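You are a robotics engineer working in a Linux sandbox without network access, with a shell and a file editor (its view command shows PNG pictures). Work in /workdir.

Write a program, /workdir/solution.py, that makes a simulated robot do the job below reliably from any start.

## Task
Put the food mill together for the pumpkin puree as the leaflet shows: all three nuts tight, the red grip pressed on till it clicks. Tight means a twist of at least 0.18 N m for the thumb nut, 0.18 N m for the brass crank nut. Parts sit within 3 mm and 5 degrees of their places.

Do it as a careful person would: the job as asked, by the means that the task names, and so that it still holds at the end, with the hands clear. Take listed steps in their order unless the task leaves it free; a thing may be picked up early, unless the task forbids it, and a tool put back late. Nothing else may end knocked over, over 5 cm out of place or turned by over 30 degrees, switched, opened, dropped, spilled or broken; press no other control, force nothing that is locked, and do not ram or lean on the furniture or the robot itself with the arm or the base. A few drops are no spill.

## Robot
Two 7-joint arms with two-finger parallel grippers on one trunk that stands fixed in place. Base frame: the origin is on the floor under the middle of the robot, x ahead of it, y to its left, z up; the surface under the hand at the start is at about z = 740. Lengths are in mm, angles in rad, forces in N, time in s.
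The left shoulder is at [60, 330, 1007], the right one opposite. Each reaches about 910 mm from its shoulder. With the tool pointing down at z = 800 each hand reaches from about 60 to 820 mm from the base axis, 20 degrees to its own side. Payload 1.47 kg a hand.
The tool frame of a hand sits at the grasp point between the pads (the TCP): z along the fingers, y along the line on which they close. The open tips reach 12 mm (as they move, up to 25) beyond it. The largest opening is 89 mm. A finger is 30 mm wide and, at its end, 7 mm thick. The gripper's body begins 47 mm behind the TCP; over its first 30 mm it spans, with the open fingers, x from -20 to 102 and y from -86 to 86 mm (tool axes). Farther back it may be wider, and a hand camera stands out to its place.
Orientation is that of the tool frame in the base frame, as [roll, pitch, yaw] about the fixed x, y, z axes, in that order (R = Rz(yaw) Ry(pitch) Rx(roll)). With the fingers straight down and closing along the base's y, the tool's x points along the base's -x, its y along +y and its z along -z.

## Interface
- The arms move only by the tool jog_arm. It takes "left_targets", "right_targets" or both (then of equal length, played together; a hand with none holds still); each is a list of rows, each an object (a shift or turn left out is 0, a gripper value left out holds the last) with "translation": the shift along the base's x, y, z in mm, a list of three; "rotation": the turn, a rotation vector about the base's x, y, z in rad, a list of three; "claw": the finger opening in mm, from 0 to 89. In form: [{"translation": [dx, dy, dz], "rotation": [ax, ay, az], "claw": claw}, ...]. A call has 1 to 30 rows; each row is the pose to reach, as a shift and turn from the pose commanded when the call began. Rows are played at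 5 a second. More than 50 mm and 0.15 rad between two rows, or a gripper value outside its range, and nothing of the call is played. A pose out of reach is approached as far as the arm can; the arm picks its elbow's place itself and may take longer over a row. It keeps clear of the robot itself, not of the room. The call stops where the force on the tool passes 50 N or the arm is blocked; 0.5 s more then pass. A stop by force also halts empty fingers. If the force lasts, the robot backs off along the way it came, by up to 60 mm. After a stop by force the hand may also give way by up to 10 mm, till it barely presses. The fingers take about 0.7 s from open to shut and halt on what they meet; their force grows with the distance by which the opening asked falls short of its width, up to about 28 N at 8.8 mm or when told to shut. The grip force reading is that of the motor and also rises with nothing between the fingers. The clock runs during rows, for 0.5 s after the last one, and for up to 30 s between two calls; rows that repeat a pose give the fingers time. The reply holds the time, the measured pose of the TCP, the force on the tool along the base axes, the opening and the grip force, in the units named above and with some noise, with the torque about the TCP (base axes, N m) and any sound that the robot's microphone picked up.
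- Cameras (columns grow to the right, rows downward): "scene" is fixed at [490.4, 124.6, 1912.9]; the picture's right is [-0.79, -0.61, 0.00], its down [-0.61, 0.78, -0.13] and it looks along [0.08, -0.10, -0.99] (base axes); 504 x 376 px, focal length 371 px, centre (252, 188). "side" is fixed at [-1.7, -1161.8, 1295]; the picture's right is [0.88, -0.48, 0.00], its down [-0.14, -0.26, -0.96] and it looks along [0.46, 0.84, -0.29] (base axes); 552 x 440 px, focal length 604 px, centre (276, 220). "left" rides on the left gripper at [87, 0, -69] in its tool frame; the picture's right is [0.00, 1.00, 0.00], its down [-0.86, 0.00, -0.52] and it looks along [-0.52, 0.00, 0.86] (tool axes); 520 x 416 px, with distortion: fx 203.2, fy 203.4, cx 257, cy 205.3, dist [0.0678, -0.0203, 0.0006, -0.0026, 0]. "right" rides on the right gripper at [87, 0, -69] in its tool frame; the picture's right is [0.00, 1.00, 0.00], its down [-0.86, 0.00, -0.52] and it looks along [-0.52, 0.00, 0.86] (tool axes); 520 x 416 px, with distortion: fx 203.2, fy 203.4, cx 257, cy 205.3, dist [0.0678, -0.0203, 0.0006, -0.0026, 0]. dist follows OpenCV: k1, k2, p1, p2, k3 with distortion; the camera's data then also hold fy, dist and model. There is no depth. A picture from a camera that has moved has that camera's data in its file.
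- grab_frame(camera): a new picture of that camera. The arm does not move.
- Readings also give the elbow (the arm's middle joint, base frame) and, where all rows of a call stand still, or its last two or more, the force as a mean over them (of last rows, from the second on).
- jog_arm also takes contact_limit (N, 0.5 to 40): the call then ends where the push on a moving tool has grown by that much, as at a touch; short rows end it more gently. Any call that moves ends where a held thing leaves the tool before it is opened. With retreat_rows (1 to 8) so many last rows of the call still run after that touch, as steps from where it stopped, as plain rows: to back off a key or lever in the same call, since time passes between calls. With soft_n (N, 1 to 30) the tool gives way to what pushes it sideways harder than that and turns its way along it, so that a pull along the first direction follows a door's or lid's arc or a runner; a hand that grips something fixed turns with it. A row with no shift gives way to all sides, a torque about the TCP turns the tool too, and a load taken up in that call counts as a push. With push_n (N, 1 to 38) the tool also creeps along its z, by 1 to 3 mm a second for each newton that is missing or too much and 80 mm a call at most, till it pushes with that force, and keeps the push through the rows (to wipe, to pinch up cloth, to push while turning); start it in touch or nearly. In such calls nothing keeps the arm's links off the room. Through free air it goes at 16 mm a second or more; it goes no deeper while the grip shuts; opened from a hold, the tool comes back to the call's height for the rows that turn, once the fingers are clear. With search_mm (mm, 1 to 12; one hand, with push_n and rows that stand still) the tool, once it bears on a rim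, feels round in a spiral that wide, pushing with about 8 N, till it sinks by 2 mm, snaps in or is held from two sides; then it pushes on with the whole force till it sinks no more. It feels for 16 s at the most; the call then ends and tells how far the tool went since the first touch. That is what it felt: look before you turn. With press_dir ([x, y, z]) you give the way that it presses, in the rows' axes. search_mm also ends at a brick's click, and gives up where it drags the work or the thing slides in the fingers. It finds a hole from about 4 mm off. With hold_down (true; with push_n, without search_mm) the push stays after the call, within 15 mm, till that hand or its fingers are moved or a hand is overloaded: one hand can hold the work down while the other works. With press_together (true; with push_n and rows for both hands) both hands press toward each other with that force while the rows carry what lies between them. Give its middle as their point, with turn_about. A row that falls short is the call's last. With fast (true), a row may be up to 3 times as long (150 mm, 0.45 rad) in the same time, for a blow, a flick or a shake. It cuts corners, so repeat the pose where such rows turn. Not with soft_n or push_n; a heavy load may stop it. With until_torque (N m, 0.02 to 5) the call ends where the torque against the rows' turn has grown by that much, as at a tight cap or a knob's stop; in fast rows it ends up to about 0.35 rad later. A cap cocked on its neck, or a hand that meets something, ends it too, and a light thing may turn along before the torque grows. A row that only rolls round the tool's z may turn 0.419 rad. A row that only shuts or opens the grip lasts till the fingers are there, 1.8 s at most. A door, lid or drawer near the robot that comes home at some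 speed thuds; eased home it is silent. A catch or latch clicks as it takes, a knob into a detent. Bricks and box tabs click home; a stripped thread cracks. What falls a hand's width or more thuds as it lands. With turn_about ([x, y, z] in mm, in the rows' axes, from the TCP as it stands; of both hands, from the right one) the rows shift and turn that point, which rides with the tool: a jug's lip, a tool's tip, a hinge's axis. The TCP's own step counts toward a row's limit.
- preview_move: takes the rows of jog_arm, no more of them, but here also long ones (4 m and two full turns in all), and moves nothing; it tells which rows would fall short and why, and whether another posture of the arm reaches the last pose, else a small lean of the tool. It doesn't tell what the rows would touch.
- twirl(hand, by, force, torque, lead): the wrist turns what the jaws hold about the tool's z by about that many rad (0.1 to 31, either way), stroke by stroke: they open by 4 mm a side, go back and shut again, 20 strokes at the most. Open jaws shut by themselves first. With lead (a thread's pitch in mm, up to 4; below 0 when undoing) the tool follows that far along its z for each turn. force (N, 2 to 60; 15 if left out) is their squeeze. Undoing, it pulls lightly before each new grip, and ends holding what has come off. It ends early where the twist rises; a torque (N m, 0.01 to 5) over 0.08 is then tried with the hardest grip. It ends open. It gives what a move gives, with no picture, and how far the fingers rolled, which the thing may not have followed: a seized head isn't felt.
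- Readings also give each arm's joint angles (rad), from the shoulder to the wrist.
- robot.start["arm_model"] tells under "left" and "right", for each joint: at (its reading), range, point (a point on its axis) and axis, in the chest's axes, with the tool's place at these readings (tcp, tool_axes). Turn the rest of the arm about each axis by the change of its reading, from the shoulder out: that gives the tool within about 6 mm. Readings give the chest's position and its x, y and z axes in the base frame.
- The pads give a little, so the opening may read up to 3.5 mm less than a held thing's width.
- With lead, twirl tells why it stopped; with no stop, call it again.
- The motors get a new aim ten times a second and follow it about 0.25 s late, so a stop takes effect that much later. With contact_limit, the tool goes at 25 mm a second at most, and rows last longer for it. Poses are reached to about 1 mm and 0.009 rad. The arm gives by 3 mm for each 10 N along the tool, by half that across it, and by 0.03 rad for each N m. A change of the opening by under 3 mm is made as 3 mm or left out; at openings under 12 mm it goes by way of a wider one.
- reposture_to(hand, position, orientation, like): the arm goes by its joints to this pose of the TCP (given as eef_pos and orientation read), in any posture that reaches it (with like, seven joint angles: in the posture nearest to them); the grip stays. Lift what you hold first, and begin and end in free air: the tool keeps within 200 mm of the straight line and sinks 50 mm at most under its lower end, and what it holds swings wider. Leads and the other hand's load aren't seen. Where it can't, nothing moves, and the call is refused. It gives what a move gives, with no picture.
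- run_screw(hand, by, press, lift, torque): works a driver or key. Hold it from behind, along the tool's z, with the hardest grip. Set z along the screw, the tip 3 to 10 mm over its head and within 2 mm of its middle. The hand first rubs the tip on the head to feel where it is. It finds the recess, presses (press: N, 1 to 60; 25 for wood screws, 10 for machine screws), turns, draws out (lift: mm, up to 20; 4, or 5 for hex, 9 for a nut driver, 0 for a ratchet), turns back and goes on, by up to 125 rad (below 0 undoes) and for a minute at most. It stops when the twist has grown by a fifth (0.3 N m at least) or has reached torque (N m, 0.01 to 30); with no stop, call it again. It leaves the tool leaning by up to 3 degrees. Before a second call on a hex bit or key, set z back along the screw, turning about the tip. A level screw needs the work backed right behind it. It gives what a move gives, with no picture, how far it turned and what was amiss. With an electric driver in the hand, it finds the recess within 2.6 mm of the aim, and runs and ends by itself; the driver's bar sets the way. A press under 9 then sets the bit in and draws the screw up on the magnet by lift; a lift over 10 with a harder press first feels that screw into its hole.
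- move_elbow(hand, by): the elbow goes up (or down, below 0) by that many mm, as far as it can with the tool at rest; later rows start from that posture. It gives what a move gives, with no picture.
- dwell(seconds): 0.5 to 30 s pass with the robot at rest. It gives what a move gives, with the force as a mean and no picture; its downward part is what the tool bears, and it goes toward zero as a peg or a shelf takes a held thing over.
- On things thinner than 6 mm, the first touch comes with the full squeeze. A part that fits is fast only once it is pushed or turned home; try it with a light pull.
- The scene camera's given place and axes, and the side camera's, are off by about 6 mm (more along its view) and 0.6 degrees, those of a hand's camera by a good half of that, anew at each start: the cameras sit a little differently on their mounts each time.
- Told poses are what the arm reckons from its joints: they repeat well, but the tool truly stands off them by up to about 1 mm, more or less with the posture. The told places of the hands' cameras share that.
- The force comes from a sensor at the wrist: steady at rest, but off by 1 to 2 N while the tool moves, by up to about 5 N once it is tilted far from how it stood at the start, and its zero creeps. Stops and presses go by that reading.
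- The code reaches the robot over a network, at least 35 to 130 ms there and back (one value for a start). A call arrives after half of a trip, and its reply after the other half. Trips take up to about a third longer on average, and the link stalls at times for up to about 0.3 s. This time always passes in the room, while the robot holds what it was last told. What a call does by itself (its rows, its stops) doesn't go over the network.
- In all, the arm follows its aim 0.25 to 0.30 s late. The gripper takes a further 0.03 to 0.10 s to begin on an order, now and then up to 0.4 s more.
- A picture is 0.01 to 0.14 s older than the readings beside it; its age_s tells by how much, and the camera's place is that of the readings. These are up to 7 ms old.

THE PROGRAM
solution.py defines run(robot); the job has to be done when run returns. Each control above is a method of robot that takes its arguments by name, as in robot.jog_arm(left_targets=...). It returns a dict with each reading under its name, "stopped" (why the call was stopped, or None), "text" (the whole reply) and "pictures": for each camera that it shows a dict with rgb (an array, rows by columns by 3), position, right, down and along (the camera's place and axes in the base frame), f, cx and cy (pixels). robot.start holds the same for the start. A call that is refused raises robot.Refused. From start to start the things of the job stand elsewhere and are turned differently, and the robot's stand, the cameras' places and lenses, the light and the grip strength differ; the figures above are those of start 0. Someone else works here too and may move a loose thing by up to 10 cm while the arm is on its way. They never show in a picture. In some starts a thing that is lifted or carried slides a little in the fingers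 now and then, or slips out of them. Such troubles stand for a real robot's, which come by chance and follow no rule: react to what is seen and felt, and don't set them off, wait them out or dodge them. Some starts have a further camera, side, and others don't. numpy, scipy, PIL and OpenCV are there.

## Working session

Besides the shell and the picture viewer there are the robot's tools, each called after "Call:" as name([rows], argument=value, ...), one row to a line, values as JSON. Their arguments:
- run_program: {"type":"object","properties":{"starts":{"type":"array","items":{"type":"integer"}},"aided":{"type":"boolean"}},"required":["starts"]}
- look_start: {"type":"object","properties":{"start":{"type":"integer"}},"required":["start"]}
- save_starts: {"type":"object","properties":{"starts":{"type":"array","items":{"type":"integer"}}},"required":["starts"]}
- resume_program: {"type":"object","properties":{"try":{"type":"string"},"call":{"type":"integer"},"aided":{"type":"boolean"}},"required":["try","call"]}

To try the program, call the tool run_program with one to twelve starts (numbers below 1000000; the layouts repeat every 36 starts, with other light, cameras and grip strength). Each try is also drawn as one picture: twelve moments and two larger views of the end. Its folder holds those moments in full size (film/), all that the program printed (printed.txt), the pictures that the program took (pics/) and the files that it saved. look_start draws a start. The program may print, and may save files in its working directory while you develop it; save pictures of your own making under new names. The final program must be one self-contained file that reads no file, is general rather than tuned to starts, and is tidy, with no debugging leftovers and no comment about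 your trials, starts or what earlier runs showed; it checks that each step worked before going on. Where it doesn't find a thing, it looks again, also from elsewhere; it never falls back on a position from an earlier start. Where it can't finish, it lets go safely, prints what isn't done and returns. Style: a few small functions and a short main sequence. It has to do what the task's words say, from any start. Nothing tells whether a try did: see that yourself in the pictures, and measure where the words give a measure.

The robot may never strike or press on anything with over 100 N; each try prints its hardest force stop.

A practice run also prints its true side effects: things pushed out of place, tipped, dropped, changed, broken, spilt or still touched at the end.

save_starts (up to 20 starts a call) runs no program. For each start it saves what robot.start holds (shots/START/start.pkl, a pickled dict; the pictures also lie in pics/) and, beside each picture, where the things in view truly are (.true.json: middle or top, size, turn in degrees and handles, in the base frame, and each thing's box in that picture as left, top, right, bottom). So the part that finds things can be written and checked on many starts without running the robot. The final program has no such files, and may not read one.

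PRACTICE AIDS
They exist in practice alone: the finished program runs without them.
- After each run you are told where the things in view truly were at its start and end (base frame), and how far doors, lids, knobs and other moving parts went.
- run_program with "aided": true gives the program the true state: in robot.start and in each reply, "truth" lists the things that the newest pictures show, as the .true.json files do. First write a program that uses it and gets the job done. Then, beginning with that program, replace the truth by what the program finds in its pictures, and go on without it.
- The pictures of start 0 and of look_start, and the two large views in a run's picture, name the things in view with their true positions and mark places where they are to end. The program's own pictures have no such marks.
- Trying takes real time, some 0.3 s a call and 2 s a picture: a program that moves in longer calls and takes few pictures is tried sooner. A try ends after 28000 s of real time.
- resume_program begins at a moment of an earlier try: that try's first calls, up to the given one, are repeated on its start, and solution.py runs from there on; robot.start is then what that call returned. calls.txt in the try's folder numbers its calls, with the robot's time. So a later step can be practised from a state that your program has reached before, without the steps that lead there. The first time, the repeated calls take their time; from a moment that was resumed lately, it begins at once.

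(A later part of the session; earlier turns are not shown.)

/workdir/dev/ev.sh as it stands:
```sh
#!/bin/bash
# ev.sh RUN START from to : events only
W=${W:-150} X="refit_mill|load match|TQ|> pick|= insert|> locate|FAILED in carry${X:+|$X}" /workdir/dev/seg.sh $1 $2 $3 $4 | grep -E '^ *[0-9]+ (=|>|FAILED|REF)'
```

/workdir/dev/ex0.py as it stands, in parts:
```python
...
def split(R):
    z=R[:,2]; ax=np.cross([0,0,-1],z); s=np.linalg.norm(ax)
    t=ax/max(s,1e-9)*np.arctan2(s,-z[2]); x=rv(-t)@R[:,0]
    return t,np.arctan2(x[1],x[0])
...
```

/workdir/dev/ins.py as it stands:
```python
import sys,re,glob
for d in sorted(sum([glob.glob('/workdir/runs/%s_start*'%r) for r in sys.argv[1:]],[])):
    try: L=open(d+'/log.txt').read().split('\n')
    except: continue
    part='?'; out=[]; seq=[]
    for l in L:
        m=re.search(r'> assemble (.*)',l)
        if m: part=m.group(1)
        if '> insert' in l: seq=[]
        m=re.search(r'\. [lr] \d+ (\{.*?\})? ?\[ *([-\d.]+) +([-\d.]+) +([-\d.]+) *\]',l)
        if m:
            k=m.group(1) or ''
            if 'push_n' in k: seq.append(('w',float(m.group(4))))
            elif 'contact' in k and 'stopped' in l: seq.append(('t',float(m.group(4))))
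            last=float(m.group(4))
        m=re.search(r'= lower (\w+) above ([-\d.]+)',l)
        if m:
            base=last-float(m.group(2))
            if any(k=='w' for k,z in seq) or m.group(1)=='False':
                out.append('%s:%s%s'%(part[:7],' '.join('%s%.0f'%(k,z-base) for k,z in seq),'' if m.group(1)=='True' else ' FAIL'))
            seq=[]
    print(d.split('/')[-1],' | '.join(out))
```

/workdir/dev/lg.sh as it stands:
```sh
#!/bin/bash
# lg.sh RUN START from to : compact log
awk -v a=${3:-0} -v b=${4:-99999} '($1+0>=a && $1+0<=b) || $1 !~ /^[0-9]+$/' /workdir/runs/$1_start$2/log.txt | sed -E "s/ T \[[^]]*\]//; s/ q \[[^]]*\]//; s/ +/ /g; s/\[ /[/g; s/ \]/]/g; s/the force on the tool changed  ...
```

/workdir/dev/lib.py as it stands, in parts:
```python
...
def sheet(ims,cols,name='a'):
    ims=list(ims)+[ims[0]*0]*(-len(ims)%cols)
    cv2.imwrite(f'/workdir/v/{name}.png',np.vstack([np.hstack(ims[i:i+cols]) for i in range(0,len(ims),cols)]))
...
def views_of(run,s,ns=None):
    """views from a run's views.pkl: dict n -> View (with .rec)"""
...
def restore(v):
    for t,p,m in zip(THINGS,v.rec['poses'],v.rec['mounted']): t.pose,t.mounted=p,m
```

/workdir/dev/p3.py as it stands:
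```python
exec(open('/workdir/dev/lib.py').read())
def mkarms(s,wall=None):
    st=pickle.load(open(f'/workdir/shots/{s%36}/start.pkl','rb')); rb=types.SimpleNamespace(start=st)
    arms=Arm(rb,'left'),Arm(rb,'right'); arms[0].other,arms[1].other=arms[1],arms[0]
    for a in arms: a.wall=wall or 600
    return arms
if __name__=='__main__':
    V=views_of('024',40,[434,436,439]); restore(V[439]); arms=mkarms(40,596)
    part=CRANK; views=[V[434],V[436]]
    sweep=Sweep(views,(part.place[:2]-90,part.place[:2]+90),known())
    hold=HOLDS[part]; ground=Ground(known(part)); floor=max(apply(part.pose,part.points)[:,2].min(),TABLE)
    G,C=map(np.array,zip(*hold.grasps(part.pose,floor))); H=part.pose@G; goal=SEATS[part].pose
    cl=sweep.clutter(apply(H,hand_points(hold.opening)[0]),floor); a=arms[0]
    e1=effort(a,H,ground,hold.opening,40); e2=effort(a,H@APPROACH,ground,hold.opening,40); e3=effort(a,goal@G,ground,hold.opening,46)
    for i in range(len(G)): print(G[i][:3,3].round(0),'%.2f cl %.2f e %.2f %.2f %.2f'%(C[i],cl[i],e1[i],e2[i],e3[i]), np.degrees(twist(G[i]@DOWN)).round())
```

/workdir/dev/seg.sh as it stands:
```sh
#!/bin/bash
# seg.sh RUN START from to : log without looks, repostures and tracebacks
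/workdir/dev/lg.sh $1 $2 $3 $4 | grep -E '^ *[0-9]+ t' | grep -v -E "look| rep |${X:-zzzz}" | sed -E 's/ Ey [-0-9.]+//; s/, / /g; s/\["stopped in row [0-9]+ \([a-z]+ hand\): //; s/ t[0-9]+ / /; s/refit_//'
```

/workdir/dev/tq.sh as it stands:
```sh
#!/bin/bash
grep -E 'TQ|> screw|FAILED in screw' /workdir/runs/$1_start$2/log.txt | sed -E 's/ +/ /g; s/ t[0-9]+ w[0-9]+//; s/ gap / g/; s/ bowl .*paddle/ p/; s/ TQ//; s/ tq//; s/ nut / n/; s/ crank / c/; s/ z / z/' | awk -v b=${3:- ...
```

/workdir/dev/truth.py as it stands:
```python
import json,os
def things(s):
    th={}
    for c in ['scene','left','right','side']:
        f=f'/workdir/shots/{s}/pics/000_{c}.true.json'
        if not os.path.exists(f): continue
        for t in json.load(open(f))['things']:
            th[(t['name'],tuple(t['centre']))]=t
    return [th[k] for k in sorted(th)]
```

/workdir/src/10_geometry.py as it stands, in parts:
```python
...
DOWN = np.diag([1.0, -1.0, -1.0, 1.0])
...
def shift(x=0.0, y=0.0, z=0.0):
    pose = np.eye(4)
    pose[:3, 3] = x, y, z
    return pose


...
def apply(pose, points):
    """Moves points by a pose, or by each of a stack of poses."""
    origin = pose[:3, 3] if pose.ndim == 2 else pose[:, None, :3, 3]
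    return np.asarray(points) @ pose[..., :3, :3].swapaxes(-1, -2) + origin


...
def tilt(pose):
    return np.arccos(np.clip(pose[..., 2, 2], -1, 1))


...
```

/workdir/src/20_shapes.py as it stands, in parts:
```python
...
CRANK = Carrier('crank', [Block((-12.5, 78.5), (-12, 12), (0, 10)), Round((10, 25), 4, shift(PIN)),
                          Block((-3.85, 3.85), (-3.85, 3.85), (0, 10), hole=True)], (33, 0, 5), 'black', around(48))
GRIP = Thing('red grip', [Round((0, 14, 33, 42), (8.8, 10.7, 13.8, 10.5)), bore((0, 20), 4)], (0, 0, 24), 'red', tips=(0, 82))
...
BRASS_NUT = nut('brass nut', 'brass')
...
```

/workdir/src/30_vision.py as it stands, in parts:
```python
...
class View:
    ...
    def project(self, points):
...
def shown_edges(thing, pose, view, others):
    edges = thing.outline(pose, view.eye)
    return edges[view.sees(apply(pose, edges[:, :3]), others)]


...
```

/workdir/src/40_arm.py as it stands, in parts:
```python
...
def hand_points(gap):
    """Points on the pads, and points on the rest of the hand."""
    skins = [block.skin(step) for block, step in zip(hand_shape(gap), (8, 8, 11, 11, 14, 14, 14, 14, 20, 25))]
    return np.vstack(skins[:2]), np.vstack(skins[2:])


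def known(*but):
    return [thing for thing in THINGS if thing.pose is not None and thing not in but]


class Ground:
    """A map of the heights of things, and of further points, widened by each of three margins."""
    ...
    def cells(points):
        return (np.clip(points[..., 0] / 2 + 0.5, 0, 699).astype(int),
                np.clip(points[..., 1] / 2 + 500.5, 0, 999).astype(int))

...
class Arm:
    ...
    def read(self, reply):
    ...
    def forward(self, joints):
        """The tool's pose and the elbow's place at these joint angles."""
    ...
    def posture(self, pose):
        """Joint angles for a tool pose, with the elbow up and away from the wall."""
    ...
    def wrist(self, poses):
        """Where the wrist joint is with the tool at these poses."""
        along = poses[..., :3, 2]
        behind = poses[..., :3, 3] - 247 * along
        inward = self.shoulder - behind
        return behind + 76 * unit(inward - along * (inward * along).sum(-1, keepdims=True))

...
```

```bash
cd /workdir; export OMP_NUM_THREADS=1; cat > dev/e2.py <<'E'
exec(open('/workdir/dev/p3.py').read().split("if __name__")[0])
V=views_of('027',40,[451,459]); restore(V[451]); arms=mkarms(40,596); a=arms[0]
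q0=np.array([0.7,0.1,-0.1,2.5,0,-0.4,0.7]); q1=np.array([1.5,1.4,-1.2,2.2,0.1,-1.3,1.2])
g=Ground(known(BRASS_NUT)); body=np.vstack(hand_points(26))
for q in np.linspace(q0,q1,11):
    t,e=a.forward(q); P=apply(t,body); c=g.cells(P); o=g.maps[0][c]-P[:,2]
    print(t[:3,3].round(),'lean',np.degrees(tilt(t@DOWN)).round(),'elbow',e.round(),'wrist',a.wrist(t).round(),'ov',o.max().round(),P[o.argmax()].round())
print(a.model['point'], a.model['tcp'], a.model['range'])
E
python3 dev/e2.py; ls runs/027_start40/film; ls runs/027_start40/pics | sed -n '1,3p;60,75p'; grep -E "^ 45[6-7] " runs/027_start40/log.txt | cut -c200-600
```

```text
[530.   9. 956.] lean 54.0 elbow [ 126.  282. 1293.] wrist [ 328.  146. 1040.] ov -86.0 [521.  23. 936.]
[549.  20. 920.] lean 54.0 elbow [ 151.  256. 1280.] wrist [ 341.  149. 1005.] ov -51.0 [533.  44. 901.]
[565.  34. 888.] lean 54.0 elbow [ 170.  227. 1263.] wrist [352. 154. 972.] ov -19.0 [549.  57. 869.]
[580.  49. 862.] lean 55.0 elbow [ 184.  198. 1243.] wrist [361. 162. 942.] ov 17.0 [603.  63. 843.]
[592.  63. 845.] lean 58.0 elbow [ 191.  168. 1219.] wrist [370. 173. 917.] ov 49.0 [604.  70. 812.]
[603.  72. 837.] lean 62.0 elbow [ 193.  139. 1193.] wrist [379. 185. 899.] ov 69.0 [617.  81. 806.]
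[612.  75. 840.] lean 66.0 elbow [ 189.  113. 1164.] wrist [389. 196. 889.] ov 62.0 [624.  85. 812.]
[616.  67. 851.] lean 71.0 elbow [ 180.   89. 1134.] wrist [402. 206. 891.] ov 47.0 [626.  80. 827.]
[614.  48. 868.] lean 77.0 elbow [ 166.   69. 1103.] wrist [418. 209. 914.] ov 14.0 [628.  61. 846.]
[603.  18. 888.] lean 81.0 elbow [ 149.   53. 1070.] wrist [419. 171. 982.] ov 13.0 [614. -10. 871.]
[581. -23. 907.] lean 85.0 elbow [ 130.   42. 1038.] wrist [368.  93. 997.] ov -16.0 [607. -16. 890.]
[[ 60.  330.    0. ]
 [ 60.  330.    0. ]
 [ -9.2 386.2 279.1]
 [ 36.9 366.4 294.5]
 [355.5 219.  284.6]
 [355.5 219.  284.6]
 [423.8 185.8 187.5]] [423.7 185.8  37.7] [[-3.05  3.05]
 [-2.02  2.06]
 [-3.05  3.05]
 [-0.05  3.16]
 [-3.05  3.05]
 [-1.66  3.11]
 [-3.05  3.05]]
00_0s.png
01_40s.png
02_105s.png
03_155s.png
04_223s.png
05_314s.png
06_434s.png
07_595s.png
08_819s.png
09_960s.png
10_1123s.png
11_1267s.png
000_left.json
000_left.png
000_right.json
099_right.png
104_right.json
104_right.png
106_right.json
106_right.png
110_right.json
110_right.png
118_right.json
118_right.png
120_right.json
120_right.png
126_right.json
126_right.png
132_left.json
132_left.png
134_left.json
```

```bash
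cd /workdir; export OMP_NUM_THREADS=1; cat > dev/e2.py <<'E'
exec(open('/workdir/dev/p3.py').read().split("if __name__")[0])
def P(p,e):
    M=shift(*p); M[:3,:3]=Rotation.from_euler('xyz',radians(e)).as_matrix(); return M
V=views_of('027',40,[451,459]); restore(V[451]); arms=mkarms(40,598); a=arms[0]
a.joints=np.array([0.7,0,0,2.4,0,0.2,1.1])
q0=a.posture(P([519.5,12.7,916.4],[142.9,-34.3,18.9])); a.joints=q0
T=P([596.1,-1.4,936.7],[-177,-88.3,-35.4]); q1=a.posture(T); print(q0,q1,a.forward(q1)[0]-T)
g=Ground(known(BRASS_NUT)); body=np.vstack(hand_points(26))
for q in np.linspace(q0,q1,11):
    t,e=a.forward(q); Q=apply(t,body); c=g.cells(Q); o=g.maps[0][c]-Q[:,2]
    print(t[:3,3].round(),'lean',np.degrees(tilt(t@DOWN)).round(),'elbow',e.round(),'wrist',a.wrist(t).round(),'ov',o.max().round(),Q[o.argmax()].round())
E
python3 dev/e2.py; sed -n 455,460p runs/027_start40/calls.txt
```

```text
[ 0.61  0.15 -0.    2.51  0.02 -0.37  0.71] [ 0.55  0.74 -0.    2.2  -0.02 -1.34  0.  ] [[-0. -0.  0. -0.]
 [ 0. -0.  0. -0.]
 [ 0. -0. -0. -0.]
 [ 0.  0.  0.  0.]]
[520.  13. 916.] lean 49.0 elbow [ 138.  276. 1289.] wrist [ 325.  146. 1022.] ov -35.0 [521.  19. 885.]
[534.   6. 921.] lean 53.0 elbow [ 152.  267. 1283.] wrist [ 334.  143. 1010.] ov -51.0 [527.  28. 897.]
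[548.   1. 924.] lean 57.0 elbow [ 165.  258. 1276.] wrist [342. 140. 996.] ov -69.0 [523.  29. 919.]
[559.  -3. 928.] lean 61.0 elbow [ 179.  250. 1268.] wrist [349. 137. 983.] ov -56.0 [541.  54. 907.]
[570.  -6. 931.] lean 65.0 elbow [ 192.  243. 1259.] wrist [356. 135. 968.] ov -44.0 [600.   1. 918.]
[578.  -8. 933.] lean 69.0 elbow [ 205.  236. 1249.] wrist [363. 133. 953.] ov -30.0 [599.  -4. 904.]
[585.  -9. 935.] lean 72.0 elbow [ 217.  229. 1238.] wrist [368. 131. 937.] ov -32.0 [610.  -8. 916.]
[591.  -9. 936.] lean 76.0 elbow [ 229.  223. 1227.] wrist [373. 129. 920.] ov -29.0 [615.  -8. 913.]
[594.  -7. 937.] lean 80.0 elbow [ 241.  217. 1215.] wrist [374. 124. 904.] ov -41.0 [622.  -3. 915.]
[596.  -5. 937.] lean 84.0 elbow [ 252.  212. 1202.] wrist [ 368.   83. 1020.] ov -44.0 [626.  -1. 918.]
[596.  -1. 937.] lean 88.0 elbow [ 262.  208. 1188.] wrist [ 384.  121. 1019.] ov -47.0 [626.  -0. 921.]
455 698.5 s reposture_to
456 700.0 s reposture_to
457 702.4 s reposture_to
458 703.4 s jog_arm
459 703.5 s grab_frame
460 705.5 s jog_arm
```

```bash
cd /workdir; python3 - <<'E'
import re,glob,numpy as np
n=0
for f in sorted(glob.glob('runs/02[4-7]_*/log.txt')):
    for l in open(f):
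        m=re.search(r'^ *(\d+) .*\. ([lr]) rep +\[(.*?)\] \[(.*?)\].* q \[(.*?)\] Ey (\S+)',l)
        if m:
            q=np.array(m[5].split(),float); n+=1
            if abs(q[2])>0.45 or q[5]<-0.9: print(f[5:16],m[1],m[2],m[3],'|',m[4],'|',q,m[6])
print(n)
E
```

```text
024_start43 817 l  591.4 -168.6  959.3 | -177.3  -79.7  -38.1 | [ 0.5  0.8  0.5  1.8  0.3 -1.  -0.6] 191.8
024_start45 483 r 623.1 -81.5 932.6 | -174.   -68.2   51.8 | [-0.9  1.1  1.2  2.2 -0.9 -0.2 -0.4] -518.0
025_start43 680 l  588.3 -165.1  955.9 | -171.6  -88.1  -41.9 | [ 1.7  1.6 -1.5  1.9  0.1 -0.8  1.5] 33.1
025_start46 467 l 644.5 -45.3 940.3 | 178.2 -79.9 -35.  | [ 0.9  0.8 -0.5  2.  -0.2 -1.   0.4] 162.9
025_start52 415 l 400.5  80.2 975.5 | 180.  -24.8   0.1 | [ 0.2 -0.4  0.5  2.5 -0.1  0.7  0.8] 324.2
027_start40 457 l 596.1  -1.4 936.7 | -177.   -88.3  -35.4 | [ 1.5  1.4 -1.2  2.2  0.1 -1.3  1.2] 43.0
027_start40 568 r 544.2 -77.  936.4 | -173.1  -67.9   28.2 | [ 0.3  0.3  0.   2.6 -0.3 -1.   0.1] -285.1
027_start61 3 l  417.6  184.2 1060.  | -171.8   -2.2 -140.  | [ 1.1 -0.5 -0.6  2.2 -0.2  1.3 -1.9] 436.1
027_start61 5 l  413.7  190.9 1060.6 | -172.5   -2.7 -134.8 | [ 1.  -0.5 -0.5  2.2 -0.2  1.3 -1.8] 427.0
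2914
```

```bash
cd /workdir; W=210 X="load match" dev/seg.sh 027 39 660 756 | cut -c1-175 | grep -v "= mill\|> locate" | head -75
```

```text
 660 = load from [20.7 0.9 46.6] moved [-0.2 -0.2 1.9] [0.2 3.5 0.1] red grip [593.5 -35.6 933.] y104.6 t3.6 ERR [1.5 -3.6 -4.] (y105 t2)
 660 = part True m0.57/110 crank [593.7 0.8 875.2] y-90.4 t1.1 ERR [0.7 0.8 0.2] (y-90 t1)
 661 . l 11 {cl: 4} [588.9 -15. 943.4] [-179.4 43.7 105.3] F [-0.4 1.1 -0.9] g 28.1 
 662 = load from [20.5 0.7 48.4] moved [-0.1 -0.2 0.2] [0.1 0.2 -0.2] red grip [594. -33.2 915.2] y104.7 t0.4 ERR [1. -4.2 -3.8] (y105 t2)
 662 = part True m0.57/121 crank [593.6 1. 874.8] y-90.2 t1.0 ERR [0.6 1. -0.2] (y-90 t1)
 663 . l 2 [588.1 -13.3 943.6] [179.9 43.7 104.8] F [0.0 1.2 -0.8] g 28.1 
 664 . l 9 {cl: 4} [588.7 -13.7 931.3] [179.7 44. 104.7] F [-0.5 1.6 -0.2] g 28.1 TOUCH
 664 > pass_rim above 7.1
 665 . l 2 [587.5 -13.5 933.5] [-179.5 43.5 105.3] F [-0.2 1.7 -1.0] g 28.1 
 666 . l 5 {cl: 4} [588.2 -13.7 931.4] [-179.6 43.7 105.2] F [-0.1 1.1 -0.2] g 28.1 TOUCH
 667 . l 16 {'push_n': 4} [588.7 -13.6 930.9] [-179.9 44. 105.] F [-0.6 2.2 4.3] g 28.1 
 668 . l 2 [588.5 -13.5 933.2] [-179.6 43.7 105.2] F [-0.1 1.5 -1.0] g 28.1 
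 669 . l 5 {cl: 4} [590. -14.9 931.] [-179.8 44.1 105.] F [-0.5 1.1 -0.1] g 28.1 TOUCH
 670 . l 16 {'push_n': 4} [590.4 -14.7 930.7] [179.9 44.3 104.8] F [-0.6 2.0 4.4] g 28.1 
 671 . l 2 [585.8 -14.4 932.7] [-179.7 43.6 105.] F [-0.1 1.6 -0.7] g 28.1 
 672 . l 5 {cl: 4} [586.7 -15.1 931.4] [-179.9 44.1 104.8] F [0.0 1.2 -0.4] g 28.1 TOUCH
 673 . l 16 {'push_n': 4} [587.2 -15. 931.1] [179.7 44.4 104.6] F [-0.7 2.0 4.3] g 28.1 
 674 . l 2 [587.2 -13.2 932.9] [-179.7 43.1 104.9] F [-0.1 1.3 -1.0] g 28.1 
 675 . l 5 {cl: 4} [588.3 -14.5 931.5] [-179.9 44.1 105.1] F [-0.5 1.1 0.4] g 28.1 TOUCH
 676 . l 16 {'push_n': 4} [588.5 -12.6 930.4] [179.8 44.2 105.] F [-1.3 3.2 3.5] g 28.1 
 677 . l 2 [590. -13.8 932.] [-179.4 43.7 105.6] F [-0.6 1.7 -1.0] g 28.1 
 678 . l 4 {cl: 4} [592. -15.2 930.7] [-179.9 44. 104.7] F [-0.8 1.7 0.0] g 28.1 TOUCH
 679 . l 16 {'push_n': 4} [591.9 -14.5 930.5] [179.7 44.2 104.4] F [-0.8 2.9 4.3] g 28.1 
 680 . l 2 [584.3 -13.8 933.5] [-179.4 43.7 105.] F [-0.4 1.5 -0.9] g 28.1 
 681 . l 5 {cl: 4} [584.7 -15.2 930.8] [-179.4 43.8 105.5] F [-0.2 1.4 -0.2] g 28.1 TOUCH
 682 . l 16 {'push_n': 4} [585.1 -13.1 929.8] [-179.6 43.9 105.5] F [-1.1 2.7 3.3] g 28.1 
 682 = pass_rim True above 5.6
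 683 . l 8 {cl: 4} [585.2 -12.8 929.7] [179.9 44.2 105.2] F [-0.4 2.2 0.7] g 28.1 TOUCH
 683 > pass_rim above 5.5
 684 . l 2 [587.2 -14.9 932.4] [-179.3 43.6 105.3] F [-0.5 1.6 -1.0] g 28.1 
 685 . l 5 {cl: 4} [588.7 -14.7 931.] [-179.3 43.7 105.3] F [-0.5 0.9 -0.2] g 28.1 TOUCH
 686 . l 16 {'push_n': 4} [588.6 -14.8 930.8] [-179.9 43.5 105.] F [-1.2 2.6 4.2] g 28.1 
 687 . l 2 [588.8 -13.5 931.6] [-179.8 43.5 105.1] F [-0.6 1.6 -0.7] g 28.1 
 688 . l 5 {cl: 4} [589.4 -13.6 930.6] [179.9 43.7 105.] F [-0.6 1.5 0.0] g 28.1 TOUCH
 689 . l 16 {'push_n': 4} [589.6 -13.4 930.3] [179.6 44. 104.7] F [-1.0 2.6 4.3] g 28.1 
 690 . l 2 [585.4 -12.9 931.5] [-179.4 43.9 105.4] F [-0.4 1.7 -1.2] g 28.1 
 691 . l 5 {cl: 4} [585.5 -14.3 930.5] [-179.8 43.7 105.1] F [-0.3 1.4 -0.7] g 28.1 TOUCH
 692 . l 16 {'push_n': 4} [586.4 -13.4 930.] [179.8 44. 104.8] F [-0.8 2.4 3.9] g 28.1 
 693 . l 2 [587.1 -13.9 931.] [-179.3 43.5 105.5] F [-0.4 1.4 -1.0] g 28.1 
 694 . l 5 {cl: 4} [588.7 -13.7 930.4] [179.4 43.8 104.7] F [-0.5 1.7 -0.2] g 28.1 TOUCH
 695 . l 16 {'push_n': 4} [588.7 -13.4 930.] [179.1 44. 104.5] F [-0.7 2.6 3.3] g 28.1 
 696 . l 2 [590.5 -13.6 930.8] [-179.5 43.6 105.4] F [-0.7 1.6 -0.9] g 28.1 
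 697 . l 5 {cl: 4} [592. -13.5 930.5] [180. 44. 104.9] F [-0.7 1.9 -0.1] g 28.1 TOUCH
 698 . l 16 {'push_n': 4} [592.3 -12.2 929.7] [-179.9 43.8 105.1] F [-1.2 4.3 4.0] g 28.1 
 699 . l 2 [583.1 -14.3 931.8] [-179.5 43.7 105.2] F [-0.4 1.6 -0.8] g 28.1 
 700 . l 5 {cl: 4} [585. -13.8 925.1] [179.7 43.7 104.7] F [-0.8 1.6 -0.9] g 28.1 
 700 = pass_rim True above 0.9
 700 = lower True above 0.9
 701 . l 4 [584.9 -13.7 924.4] [179.7 43.7 104.7] F [-0.5 1.5 -0.5] g 45.5 ['heard: thud']
 701 = insert 
 702 . l 5 [584.6 -13.4 969.4] [179.7 43.7 104.7] F [-0.6 1.4 -1.0] g 45.5 
 703 = part False m0.16/136 crank [593.8 0.8 874.8] y-90.4 t1.0 ERR [-6.2 -0.2 -0.2] (y-80 t1)
 703 = sits False red grip
 703 FAILED in carry the red grip is not seen on its seat
 704 . l 4 [584.6 -13.4 969.4] [179.7 43.7 104.7] F [-0.4 1.3 -1.1] g 63.5 
 705 . l 2 [584.5 -13.5 979.4] [179.7 43.7 104.7] F [-0.5 1.5 -1.0] g 63.5 
 707 . r 4 [309.9 -329.9 1059.8] [179.9 0. 0.] F [0.3 -0.1 1.0] g 43.5 
 709 . l 2 [524.5 112.7 954.5] [179.9 -25.9 -0.1] F [-0.9 1.3 -1.0] g 88.7 
 712 = part True m0.37/256 crank [600.8 1.4 875.5] y-80.0 t0.4 ERR [0.8 0.4 0.5] (y-80 t1)
 712 = part False m0.12/114 red grip [606.3 -31. 897.3] y-80.0 t1.3 ERR [93.3 245. 144.3] (y119 t83)
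 712 = sits False red grip
 716 = part True m0.56/180 crank [600.8 1.3 875.3] y-79.9 t0.3 ERR [0.8 0.3 0.3] (y-80 t1)
 717 . l 2 [524.7 113. 981.8] [-179.8 -25.6 -0.1] F [-0.6 1.6 -1.1] g 88.7 
 720 . r 2 [519.9 -112.2 955.4] [-179.7 -25.8 -0.2] F [-0.5 0.1 0.8] g 88.7 
 723 = find 0.00 red grip
 724 . r 2 [520.2 47.5 976.] [-179.9 -25.7 -0.1] F [-0.3 0.4 0.7] g 88.7 
 727 . l 2 [381.6 267.3 1000.1] [179.6 -24.9 -0.2] F [-0.6 1.0 -0.9] g 88.7 
 735 . l 2 [461.7 37.2 1015.] [-180. -26.3 0.] F [-0.9 1.2 -0.9] g 88.7 
 738 . r 2 [381.5 -267. 999.8] [-180. -24.8 0.1] F [-0.7 0.0 0.9] g 88.7 
 745 = find 0.61 red grip [512.9 -275.9 754.1] y-12.3 t81.3 ERR [-0.1 0.1 1.1] (y119 t83)
 747 . r 2 [400.3 -232.3 956.4] [-179.8 -21.1 0.] F [-0.5 0.3 0.9] g 88.7 
 750 = find 0.62 red grip [513.3 -276.1 752.5] y-11.2 t86.5 ERR [0.3 -0.1 -0.5] (y119 t83)
 750 = settle red grip [512.8 -276.2 752.4] y-11.4 t82.0 ERR [-0.2 -0.2 -0.6] (y119 t83)
 750 = plan_carry 2.41 right lean 15>72 yaw 12>25 goal [606.5 -31.2 875.]
 750 > pick red grip
```

```bash
cd /workdir; W=250 X="load match" dev/seg.sh 027 65 272 286 | cut -c1-215; echo ...; W=210 X="load match" dev/seg.sh 027 65 325 336 | cut -c1-175; echo ...; W=200 dev/ev.sh 027 65 495 560 | cut -c1-150;  dev/seg.sh 027 65 505 507 | cut -c1-150; dev/seg.sh 027 65 529 531 | cut -c1-150
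```

```text
 272 . r 16 [602.6 -228. 922.8] [180. 0.3 10.4] F [0.2 -0.7 0.1] g 36.3 
 273 = mill True m0.50/288 bowl [611.3 -100.5 806.] y-90.9 t0.0 ERR [1.3 -0.5 -0.] (y-90 t0)
 273 = part True m0.61/60 first thumb nut [597.8 -231.3 866.2] y-90.9 t0.1 ERR [0.8 0.7 -0.8] (y149 t0)
 273 = screw True first thumb nut
 273 = assemble DONE first thumb nut
 273 > assemble second thumb nut
 273 > locate second thumb nut
 274 . r 2 [602.9 -227.5 933.4] [180. 0.3 10.5] F [0.3 -0.5 -0.2] g 36.3 
 276 . r 2 [596.6 -327.9 942.4] [-179.8 -26. -0.1] F [0.5 -0.6 -0.2] g 88.8 
 279 = find 0.63 second thumb nut [669.1 -407.8 743.8] y-6.8 t8.7 ERR [0.1 0.2 -3.2] (y-4 t0)
 279 = settle second thumb nut [669.1 -407.8 748.3] y-6.8 t8.7 ERR [0.1 0.2 1.3] (y-4 t0)
 279 = plan_carry 1.09 right lean 3>8 yaw -112>29 goal [601.5 -19.9 866.8]
 279 > pick second thumb nut
 281 . r 2 [671.9 -410.2 824.3] [176.7 0.1 -111.5] F [0.1 -0.9 0.2] g 42.9 
 283 . r 17 {cl: 4} [670.2 -407.7 771.5] [178.6 -2.4 -111.3] F [0.3 0.5 3.2] g 43.2 
 284 . r 2 [671.2 -407.7 773.3] [178.8 -2.7 -111.2] F [-1.4 0.0 6.7] g 24.0 
 284 = pick m0.64 gap 24.0 second thumb nut [669. -407.8 748.] y-6.2 t5.3 ERR [-0. 0.2 1.] (y-4 t0)
 284 > insert 
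 285 . r 4 [669.6 -408.5 864.8] [178.7 -2.8 -111.3] F [0.4 -0.7 0.2] g 24.0 
 285 FAILED in insert the right hand fell short (out of reach)
 285 FAILED in carry the right hand fell short (out of reach)
 286 . l 4 [310.1 329.9 1059.6] [180. 0. -0.1] F [0.0 0.2 -0.5] g 64.5 
 286 > set_down 
...
 327 = mill True m0.48/878 bowl [610.4 -100.2 806.] y-91.2 t0.0 ERR [0.4 -0.2 -0.] (y-90 t0)
 327 > locate second thumb nut
 331 = find 0.60 second thumb nut [670. -407. 744.3] y-3.4 t6.7 ERR [0. -0. -2.7] (y3 t0)
 331 = settle second thumb nut [670.1 -407.4 747.5] y-3.4 t0.0 ERR [0.1 -0.4 0.5] (y3 t0)
 331 = plan_carry 1.03 right lean 8>8 yaw -3>29 goal [601. -19.5 866.8]
 331 > pick second thumb nut
 333 . r 3 [660.6 -407.1 823.7] [-179.7 -8. -3.5] F [0.4 -0.5 0.1] g 43.2 
 335 . r 17 {cl: 4} [664.6 -407.1 795.9] [179.8 -8. -3.4] F [0.1 -0.5 0.6] g 43.2 TOUCH
 335 FAILED in pick the fingers do not get round the second thumb nut
 335 FAILED in carry the fingers do not get round the second thumb nut
 336 . l 4 [310.3 329.7 1059.7] [-179.9 0. -0.2] F [0.1 0.0 -0.3] g 88.8 
...
 496 = part True m0.43/285 paddle [613.2 -125. 830.1] y-92.0 t0.5 ERR [2.2 -1. 0.1] (y-92 t0)
 503 = find 0.55 crank [730.8 249.5 755.7] y52.1 t1.1 ERR [0.8 -0.5 -1.3] (y52 t0)
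 503 = settle crank [730.7 249.6 755.6] y52.0 t0.0 ERR [0.7 -0.4 -1.4] (y52 t0)
 503 = plan_carry 2.26 left lean 8>8 yaw 52>-92 goal [597.7 -124.3 863.5]
 507 FAILED in pick the fingers do not get round the crank
 520 = part True m0.45/285 paddle [613.3 -125.2 830.] y-92.1 t0.5 ERR [2.3 -1.2 0.] (y-92 t0)
 527 = find 0.54 crank [732.4 249.6 755.8] y52.2 t0.8 ERR [0.4 -0.4 -1.2] (y52 t0)
 527 = settle crank [732.4 249.6 755.8] y52.1 t0.0 ERR [0.4 -0.4 -1.2] (y52 t0)
 527 = plan_carry 2.53 left lean 16>16 yaw 52>-92 goal [597.7 -124.4 863.5]
 531 FAILED in pick the fingers do not get round the crank
 505 . l 2 [707.5 220.3 826.3] [-179.7 -8.1 52.] F [0.7 0.2 -0.5] g 42.3 
 507 . l 17 {cl: 4} [713.3 225.6 777.8] [179.9 -7.8 52.1] F [0.6 0.6 -0.2] g 42.3 TOUCH
 507 FAILED in pick the fingers do not get round the crank
 507 FAILED in carry the fingers do not get round the crank
 529 . l 2 [718.1 232.4 825.8] [179.8 -16.2 52.2] F [0.6 0.3 -0.9] g 33.6 
 531 . l 17 {cl: 4} [726.3 242. 782.5] [179.9 -16.2 52.2] F [0.6 0.8 -0.1] g 33.6 TOUCH
 531 FAILED in pick the fingers do not get round the crank
 531 FAILED in carry the fingers do not get round the crank
```

```bash
cd /workdir; for s in 40 41 60 65 39; do echo "== $s"; grep -E 'TQ|> screw' runs/027_start$s/log.txt | awk '/screw/{n++; if(n>2) printf "\n[%s %s %s] ",$6,$8,$10; next} n>2{d=$NF-$(NF-2); printf "%.1f:%.2f:%d ",$5,$7,d}'; echo; done; grep -E "= (pick|refit_load|gauge).*red grip" runs/02[4-7]_*/log.txt | sed -E 's/runs.//; s/.log.txt:/ /; s/ t[0-9]+ w[0-9]+//; s/ +/ /g; s/red grip.*ERR//; s/from.*moved//; s/refit_//' | cut -c1-100 | awk '/pick/{printf "\n%s",$1; $1="";$2="";$3="";$4="";$6="";$7=""; printf "%s",$0; next} {n=split($0,a,"["); printf " | [%s",a[4]}'
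```

```text
== 40

[left 26 0] 0.8:0.03:-1 6.5:0.04:-1 6.7:0.03:-1 12.4:0.02:2 18.2:0.03:4 24.1:0.00:5 30.7:0.00:5 
[left 26 0] 36.2:0.03:3 36.3:0.01:3 36.7:0.02:4 37.1:0.02:6 37.5:0.02:5 37.9:-0.01:6 38.3:0.02:5 38.7:0.02:5 39.1:0.03:5 39.5:0.03:6 39.6:0.03:5 40.0:0.02:5 40.5:0.01:5 40.9:0.04:6 41.2:0.01:6 41.6:0.02:6 42.0:0.03:6 42.4:0.02:6 42.9:0.04:6 43.0:0.07:6 43.4:0.07:6 43.8:0.09:6 44.2:0.12:6 44.6:0.15:6 45.0:0.17:7 45.4:0.19:6 45.8:0.20:6 46.2:0.24:6 46.3:0.27:7 46.7:0.27:6 
== 41

[left 24 0] 0.8:0.01:0 6.1:0.02:6 12.2:0.04:7 18.4:0.00:7 24.5:0.02:6 30.6:0.02:7 
[left 24 0] 36.0:0.04:-3 36.5:0.02:-3 36.9:0.05:-2 37.2:0.09:-2 37.6:0.10:-2 38.0:0.20:-3 38.5:-0.06:-3 38.8:0.17:-3 39.1:0.15:-3 39.5:0.20:-3 39.9:0.22:-3 40.3:0.20:-2 40.7:0.13:-3 41.1:0.20:-2 
== 60

[left 24 0] 0.8:0.02:-6 6.1:0.02:0 12.2:0.02:7 18.3:0.03:6 24.4:0.03:7 30.6:0.04:7 
[left 24 0] 36.1:0.04:2 36.5:0.04:2 36.9:0.08:2 37.3:0.09:2 37.7:0.18:2 38.1:0.18:1 38.5:0.21:1 38.9:0.18:2 39.1:0.25:2 
== 65

[left 15 8] 0.8:-0.00:-4 6.4:0.01:1 12.8:-0.01:5 18.3:0.02:7 18.6:0.01:7 24.2:-0.02:7 30.6:0.02:3 
[left 15 8] 36.1:-0.01:1 36.5:0.01:1 36.7:0.03:2 37.1:0.01:0 37.5:0.02:0 37.9:0.02:0 38.3:0.01:0 38.6:0.03:0 39.0:0.02:0 39.4:0.01:0 39.8:0.00:1 40.2:0.01:1 40.5:0.01:1 40.9:0.02:-1 41.2:0.01:-1 41.6:0.01:0 42.0:0.01:0 42.3:0.02:0 42.7:0.02:0 43.1:0.02:0 43.5:-0.01:0 43.9:0.05:1 44.2:0.06:1 44.6:0.05:1 45.0:0.09:1 45.4:0.11:0 45.8:0.14:0 46.0:0.25:1 46.4:0.20:0 46.8:0.19:1 47.2:0.23:1 47.6:0.32:1 
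== 39

[left 15 0] 0.8:0.02:-1 6.4:0.03:5 12.8:0.01:6 18.4:0.03:8 18.6:0.01:8 24.2:0.01:2 30.6:-0.02:2 
[left 15 0] 36.1:0.02:5 36.5:0.02:7 36.7:0.01:7 37.1:0.02:5 37.5:0.02:5 37.9:0.01:5 38.3:0.02:7 38.6:0.02:7 39.0:0.02:5 39.4:0.04:4 39.8:0.02:7 40.2:0.01:8 40.4:-0.00:8 40.8:0.01:4 41.2:-0.01:4 41.6:0.03:4 42.0:0.07:5 42.3:-0.00:4 42.7:-0.02:4 43.1:0.07:4 43.5:0.08:4 43.9:0.08:5 44.2:0.15:5 44.5:0.19:5 45.0:0.39:5 

024_start43    m0.62   [-1.3 1.3 0.5] (y68 t83) | [-3.9 0.3 0.4] (y142 t2) | [-3.8 0.9 0.6] (y139 t1)
024_start45    m0.70   [-0.8 0.7 0.2] (y-129 t83) | [-1.6 2.7 -0.7] (y155 t1) | [-1.8 3. -0.1] (y155 t1)
024_start63    m0.72   [ 0.8 -1.3 0.8] (y-113 t83) | [-0.2 -0.1 -0.2] (y153 t1) | [-0.9 -0.2 0.8] (y153 t1)
024_start70    m0.69   [-1.1 1.6 0.2] (y-105 t83) | [-1.8 3. 1. ] (y148 t2) | [-1.1 3.7 1.4] (y145 t0)
025_start37    m0.67   [ 0.5 -0.4 0. ] (y57 t83) | [-1.4 0.6 0.9] (y162 t1) | [-0.7 0.5 1. ] (y162 t0)
025_start43    m0.46   [-1.5 1.3 0.6] (y68 t83) | [-1.6 2.9 -2.7] (y128 t6) | [-2.1 2.6 -2.2] (y127 t1)
025_start44    m0.71   [-1.1 0.8 1.1] (y-109 t83) | [-2.8 2. 1.5] (y153 t2) | [-3. 2.1 1.9] (y151 t0)
025_start45    m0.71   [-0.6 1.3 0.3] (y-129 t83) | [-2.1 2.5 1.8] (y166 t1) | [-1.4 3.3 1.4] (y166 t0)
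025_start46    m0.63   [-0. -1.1 -0.4] (y133 t84) | [-1.8 1.2 -0.1] (y128 t0) | [-1.9 1.4 -0.2] (y128 t1)
025_start52    m0.57   [ 0.2 -0.1 -0.7] (y82 t84) | [-2. 0.6 -0.4] (y152 t0) | [-3.1 1. -0.7] (y152 t1)
027_start39    m0.50   [ 2.1 0.8 -1.2] (y21 t83) | [ 1.5 -3.6 -4. ] (y105 t2) | [ 1. -4.2 -3.8] (y105 t2)
027_start40    m0.58   [ 1.3 0.4 -0.3] (y-26 t82) | [-0.3 0.6 -0.6] (y19 t79)
027_start40    m0.38   [-0.9 0.6 2.3] (y14 t83) | [-3.3 1.9 -3.6] (y139 t1) | [-2.7 1.8 -3.5] (y139 t4)
027_start41    m0.70   [-1.4 -0.5 0.2] (y171 t84) | [-2.9 1.2 1.1] (y127 t1) | [-2.8 0.8 1.1] (y126 t1)
027_start60    m0.68   [-0.4 1.1 1. ] (y-66 t83) | [-1.5 2.5 1. ] (y154 t0) | [-1. 2.5 1.6] (y153 t1)
027_start65    m0.59   [-0. 0.8 0.3] (y109 t83) | [ 0. 0.1 -0.6] (y-180 t3) | [-0.2 0.1 0.1] (y-180 t2)
```

```bash
cd /workdir; export OMP_NUM_THREADS=1; W=210 X="load match" dev/seg.sh 027 39 645 660 | cut -c1-175 | grep -v "= mill\|> locate"; python3 dev/v2.py 027:39:660:GRIP:160 027:39:662:GRIP:160 027:39:654:GRIP:160 2>&1 | tail -1
```

```text
 645 = part True m0.58/246 crank [594. 0.4 875.3] y-90.1 t0.7 ERR [1. 0.4 0.3] (y-90 t1)
 649 = find 0.60 red grip [710.7 281.8 750.8] y19.0 t92.4 ERR [1.7 0.8 -2.2] (y21 t83)
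 649 = settle red grip [710.5 281.7 751.9] y19.3 t82.0 ERR [1.5 0.7 -1.1] (y21 t83)
 649 = plan_carry 2.76 left lean 42>40 yaw 20>105 goal [593.8 -32.8 875.]
 649 > pick red grip
 651 . l 3 [653. 257.5 810.8] [-177.7 -42. 19.1] F [-0.4 1.6 -0.7] g 46.1 
 653 . l 17 {cl: 4} [687.1 272.3 770.1] [-177.7 -42. 19.6] F [-0.4 1.4 -0.4] g 46.1 
 654 . l 2 [687.1 272.8 769.9] [-177.8 -41.6 19.7] F [-0.3 1.5 -0.7] g 28.1 
 654 = pick m0.50 gap 28.1 red grip [711.1 281.8 751.8] y19.3 t81.7 ERR [2.1 0.8 -1.2] (y21 t83)
 654 > insert 
 655 . l 4 [687.3 272.8 867.] [-177.8 -41.6 19.7] F [0.0 1.3 -0.9] g 28.1 
 659 . l 2 [588.8 -19.5 962.3] [-179.6 40. 105.2] F [-0.1 1.5 -0.6] g 28.1 
 660 = load from [20.7 0.9 46.6] moved [-0.2 -0.2 1.9] [0.2 3.5 0.1] red grip [593.5 -35.6 933.] y104.6 t3.6 ERR [1.5 -3.6 -4.] (y105 t2)
 660 = part True m0.57/110 crank [593.7 0.8 875.2] y-90.4 t1.1 ERR [0.7 0.8 0.2] (y-90 t1)
KeyError: 654
```

```bash
cd /workdir; export OMP_NUM_THREADS=1; cat > dev/e3.py <<'E'
exec(open('/workdir/dev/lib.py').read())
ims=[]
for run,s,n in [('027',39,652),('027',39,662),('027',39,703)]+[(a.split(':')[0],int(a.split(':')[1]),int(a.split(':')[2])) for a in sys.argv[1:]]:
    V=views_of(run,s,[n,n+1]+list(range(n,n+45))); v=V[n]; restore(v)
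    c=GRIP.place if n!=703 else CRANK.place
    u=v.project(c); k=400/200; A=np.array([[k,0,200-u[0]*k],[0,k,200-u[1]*k]])
    im=cv2.warpAffine(v.lens['rgb'][...,::-1],A,(400,400),flags=cv2.INTER_CUBIC)
    for t in (GRIP,CRANK):
        for q in v.project(apply(t.pose,shown_edges(t,t.pose,v,[])[:,:3]))*k+A[:,2]: cv2.circle(im,tuple(np.round(q*8).astype(int)),8,(0,255,0),-1,cv2.LINE_AA,3)
    ims.append(im)
sheet(ims,3)
E
grep -E "red grip" runs/027_start60/log.txt runs/024_start70/log.txt runs/025_start45/log.txt | grep refit_load | awk '{print $1,$2}' | tr '\n' ' '; python3 dev/ins.py 024 025 027 | grep -i grip | cut -c1-200 | head -20
```

```text
runs/027_start60/log.txt: 586 runs/027_start60/log.txt: 588 runs/024_start70/log.txt: 619 runs/024_start70/log.txt: 621 runs/025_start45/log.txt: 721 runs/025_start45/log.txt: 723 
```

```bash
cd /workdir; export OMP_NUM_THREADS=1; python3 dev/e3.py 027:60:588 024:70:621 025:45:723 2>&1 | tail -2; cat dev/ins.py; for d in runs/02[457]_*; do awk -v d=$d '/> assemble red grip/{g=1} g&&/pass_rim above/{printf "%s rim %s; ", substr(d,6), $NF} g&&/= lower/{printf "%s lower %s %s\n", substr(d,6), $6,$NF}' $d/log.txt; done
```

```text
import sys,re,glob
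for d in sorted(sum([glob.glob('/workdir/runs/%s_start*'%r) for r in sys.argv[1:]],[])):
    try: L=open(d+'/log.txt').read().split('\n')
    except: continue
    part='?'; out=[]; seq=[]
    for l in L:
        m=re.search(r'> assemble (.*)',l)
        if m: part=m.group(1)
        if '> insert' in l: seq=[]
        m=re.search(r'\. [lr] \d+ (\{.*?\})? ?\[ *([-\d.]+) +([-\d.]+) +([-\d.]+) *\]',l)
        if m:
            k=m.group(1) or ''
            if 'push_n' in k: seq.append(('w',float(m.group(4))))
            elif 'contact' in k and 'stopped' in l: seq.append(('t',float(m.group(4))))
            last=float(m.group(4))
        m=re.search(r'= lower (\w+) above ([-\d.]+)',l)
        if m:
            base=last-float(m.group(2))
            if any(k=='w' for k,z in seq) or m.group(1)=='False':
                out.append('%s:%s%s'%(part[:7],' '.join('%s%.0f'%(k,z-base) for k,z in seq),'' if m.group(1)=='True' else ' FAIL'))
            seq=[]
    print(d.split('/')[-1],' | '.join(out))
024_start43 lower True -2.5
024_start45 lower True -2.9
024_start63 lower True -2.4
024_start70 lower True -1.5
025_start37 lower True -1.8
025_start43 lower True -3.7
025_start44 lower True -1.0
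025_start45 rim 12.7; 025_start45 lower True -1.0
025_start46 lower True -2.7
025_start52 rim 10.8; 025_start52 lower True -3.7
027_start39 rim 7.1; 027_start39 rim 5.5; 027_start39 lower True 0.9
027_start40 rim 9.4; 027_start40 rim 8.8; 027_start40 lower True -5.2
027_start41 lower True -1.3
027_start60 lower True -0.8
027_start65 rim 10.6; 027_start65 lower True -1.4
```

View /workdir/v/a.png

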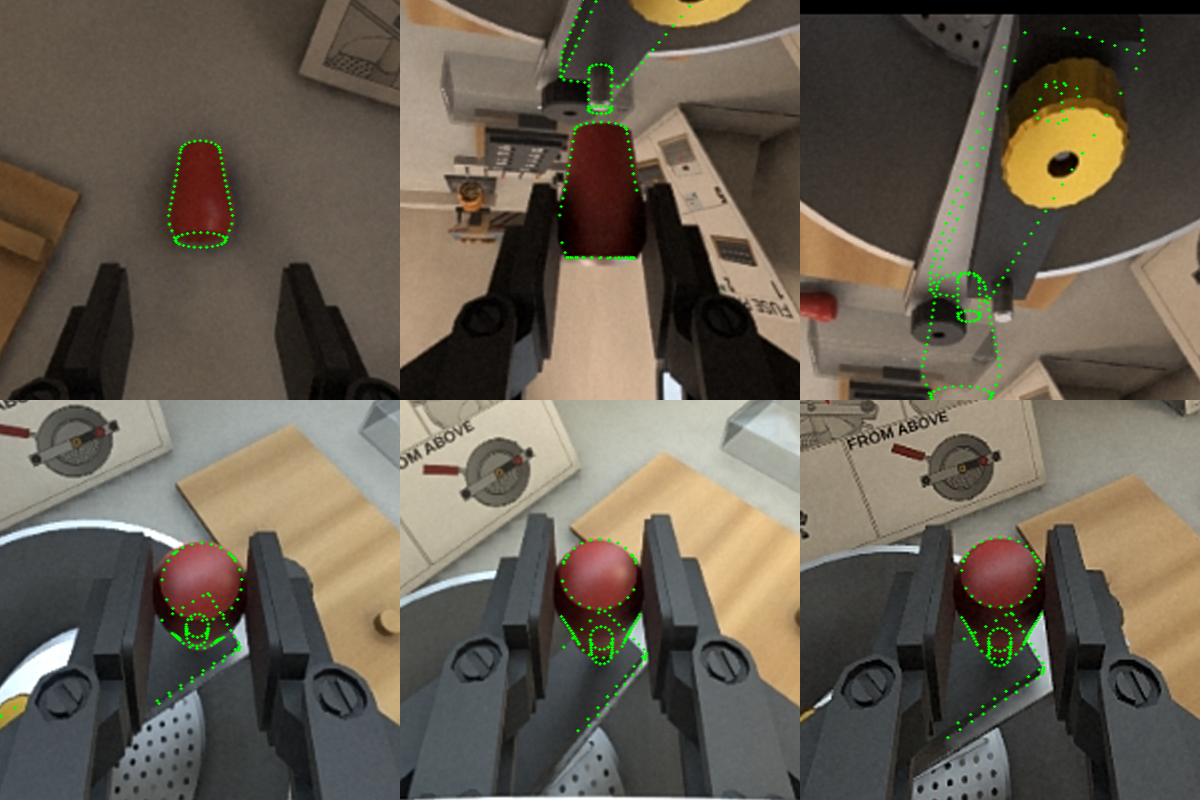

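```bash
cd /workdir; export OMP_NUM_THREADS=1; W=210 X="load match" dev/seg.sh 027 39 750 834 | grep -E "plan_carry|TOUCH|FAILED in pick|settle" | cut -c1-150; grep -n "look right" runs/027_start39/log.txt | awk '$2>744 && $2<756 {print $2}' | tr '\n' ' '; python3 dev/v2.py 027:39:750:GRIP:300 027:39:753:GRIP:300 027:65:506:CRANK:300 2>&1 | tail -1
```

```text
 750 = settle red grip [512.8 -276.2 752.4] y-11.4 t82.0 ERR [-0.2 -0.2 -0.6] (y119 t83)
 750 = plan_carry 2.41 right lean 15>72 yaw 12>25 goal [606.5 -31.2 875.]
 754 . r 17 {cl: 4} [533.8 -261.2 800.2] [168.6 9.5 11.5] F [0.2 -0.1 2.3] g 45.5 TOUCH
 754 FAILED in pick the fingers do not get round the red grip
 774 = settle red grip [513.6 -276.3 752.5] y4.5 t85.0 ERR [0.6 -0.3 -0.5] (y119 t83)
 774 = plan_carry 3.39 right lean 20>80 yaw 18>25 goal [606.4 -31.4 875.]
 778 . r 17 {cl: 4} [538.6 -290.1 812.1] [-160.8 3.5 18.5] F [-0.5 -0.1 2.3] g 37.7 TOUCH
 778 FAILED in pick the fingers do not get round the red grip
 798 = settle red grip [513.6 -276.1 752.5] y24.7 t85.2 ERR [0.6 -0.1 -0.5] (y119 t83)
 798 = plan_carry 4.77 right lean 7>80 yaw 14>25 goal [606.6 -31.7 875.]
 802 = plan_carry 2.54 right lean 35>38 yaw 16>45 goal [418.2 -16.8 749.]
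 806 . r 17 {cl: 4} [500.8 -274.8 805.1] [173.7 -34.9 18.1] F [-1.1 0.5 0.5] g 37.7 TOUCH
 806 FAILED in pick the fingers do not get round the red grip
 826 = settle red grip [513.4 -276.4 752.5] y24.5 t85.3 ERR [0.4 -0.4 -0.5] (y119 t83)
 826 = plan_carry 5.20 right lean 8>80 yaw 14>25 goal [607.1 -31.6 875.]
 830 = plan_carry 3.76 right lean 21>16 yaw 14>89 goal [435. -23.8 749.]
 834 . r 17 {cl: 4} [521.2 -261.9 784.2] [159.2 -5.7 14.4] F [-0.5 0.6 0.5] g 38.0 TOUCH
 834 FAILED in pick the fingers do not get round the red grip
745 748 750 753 
```

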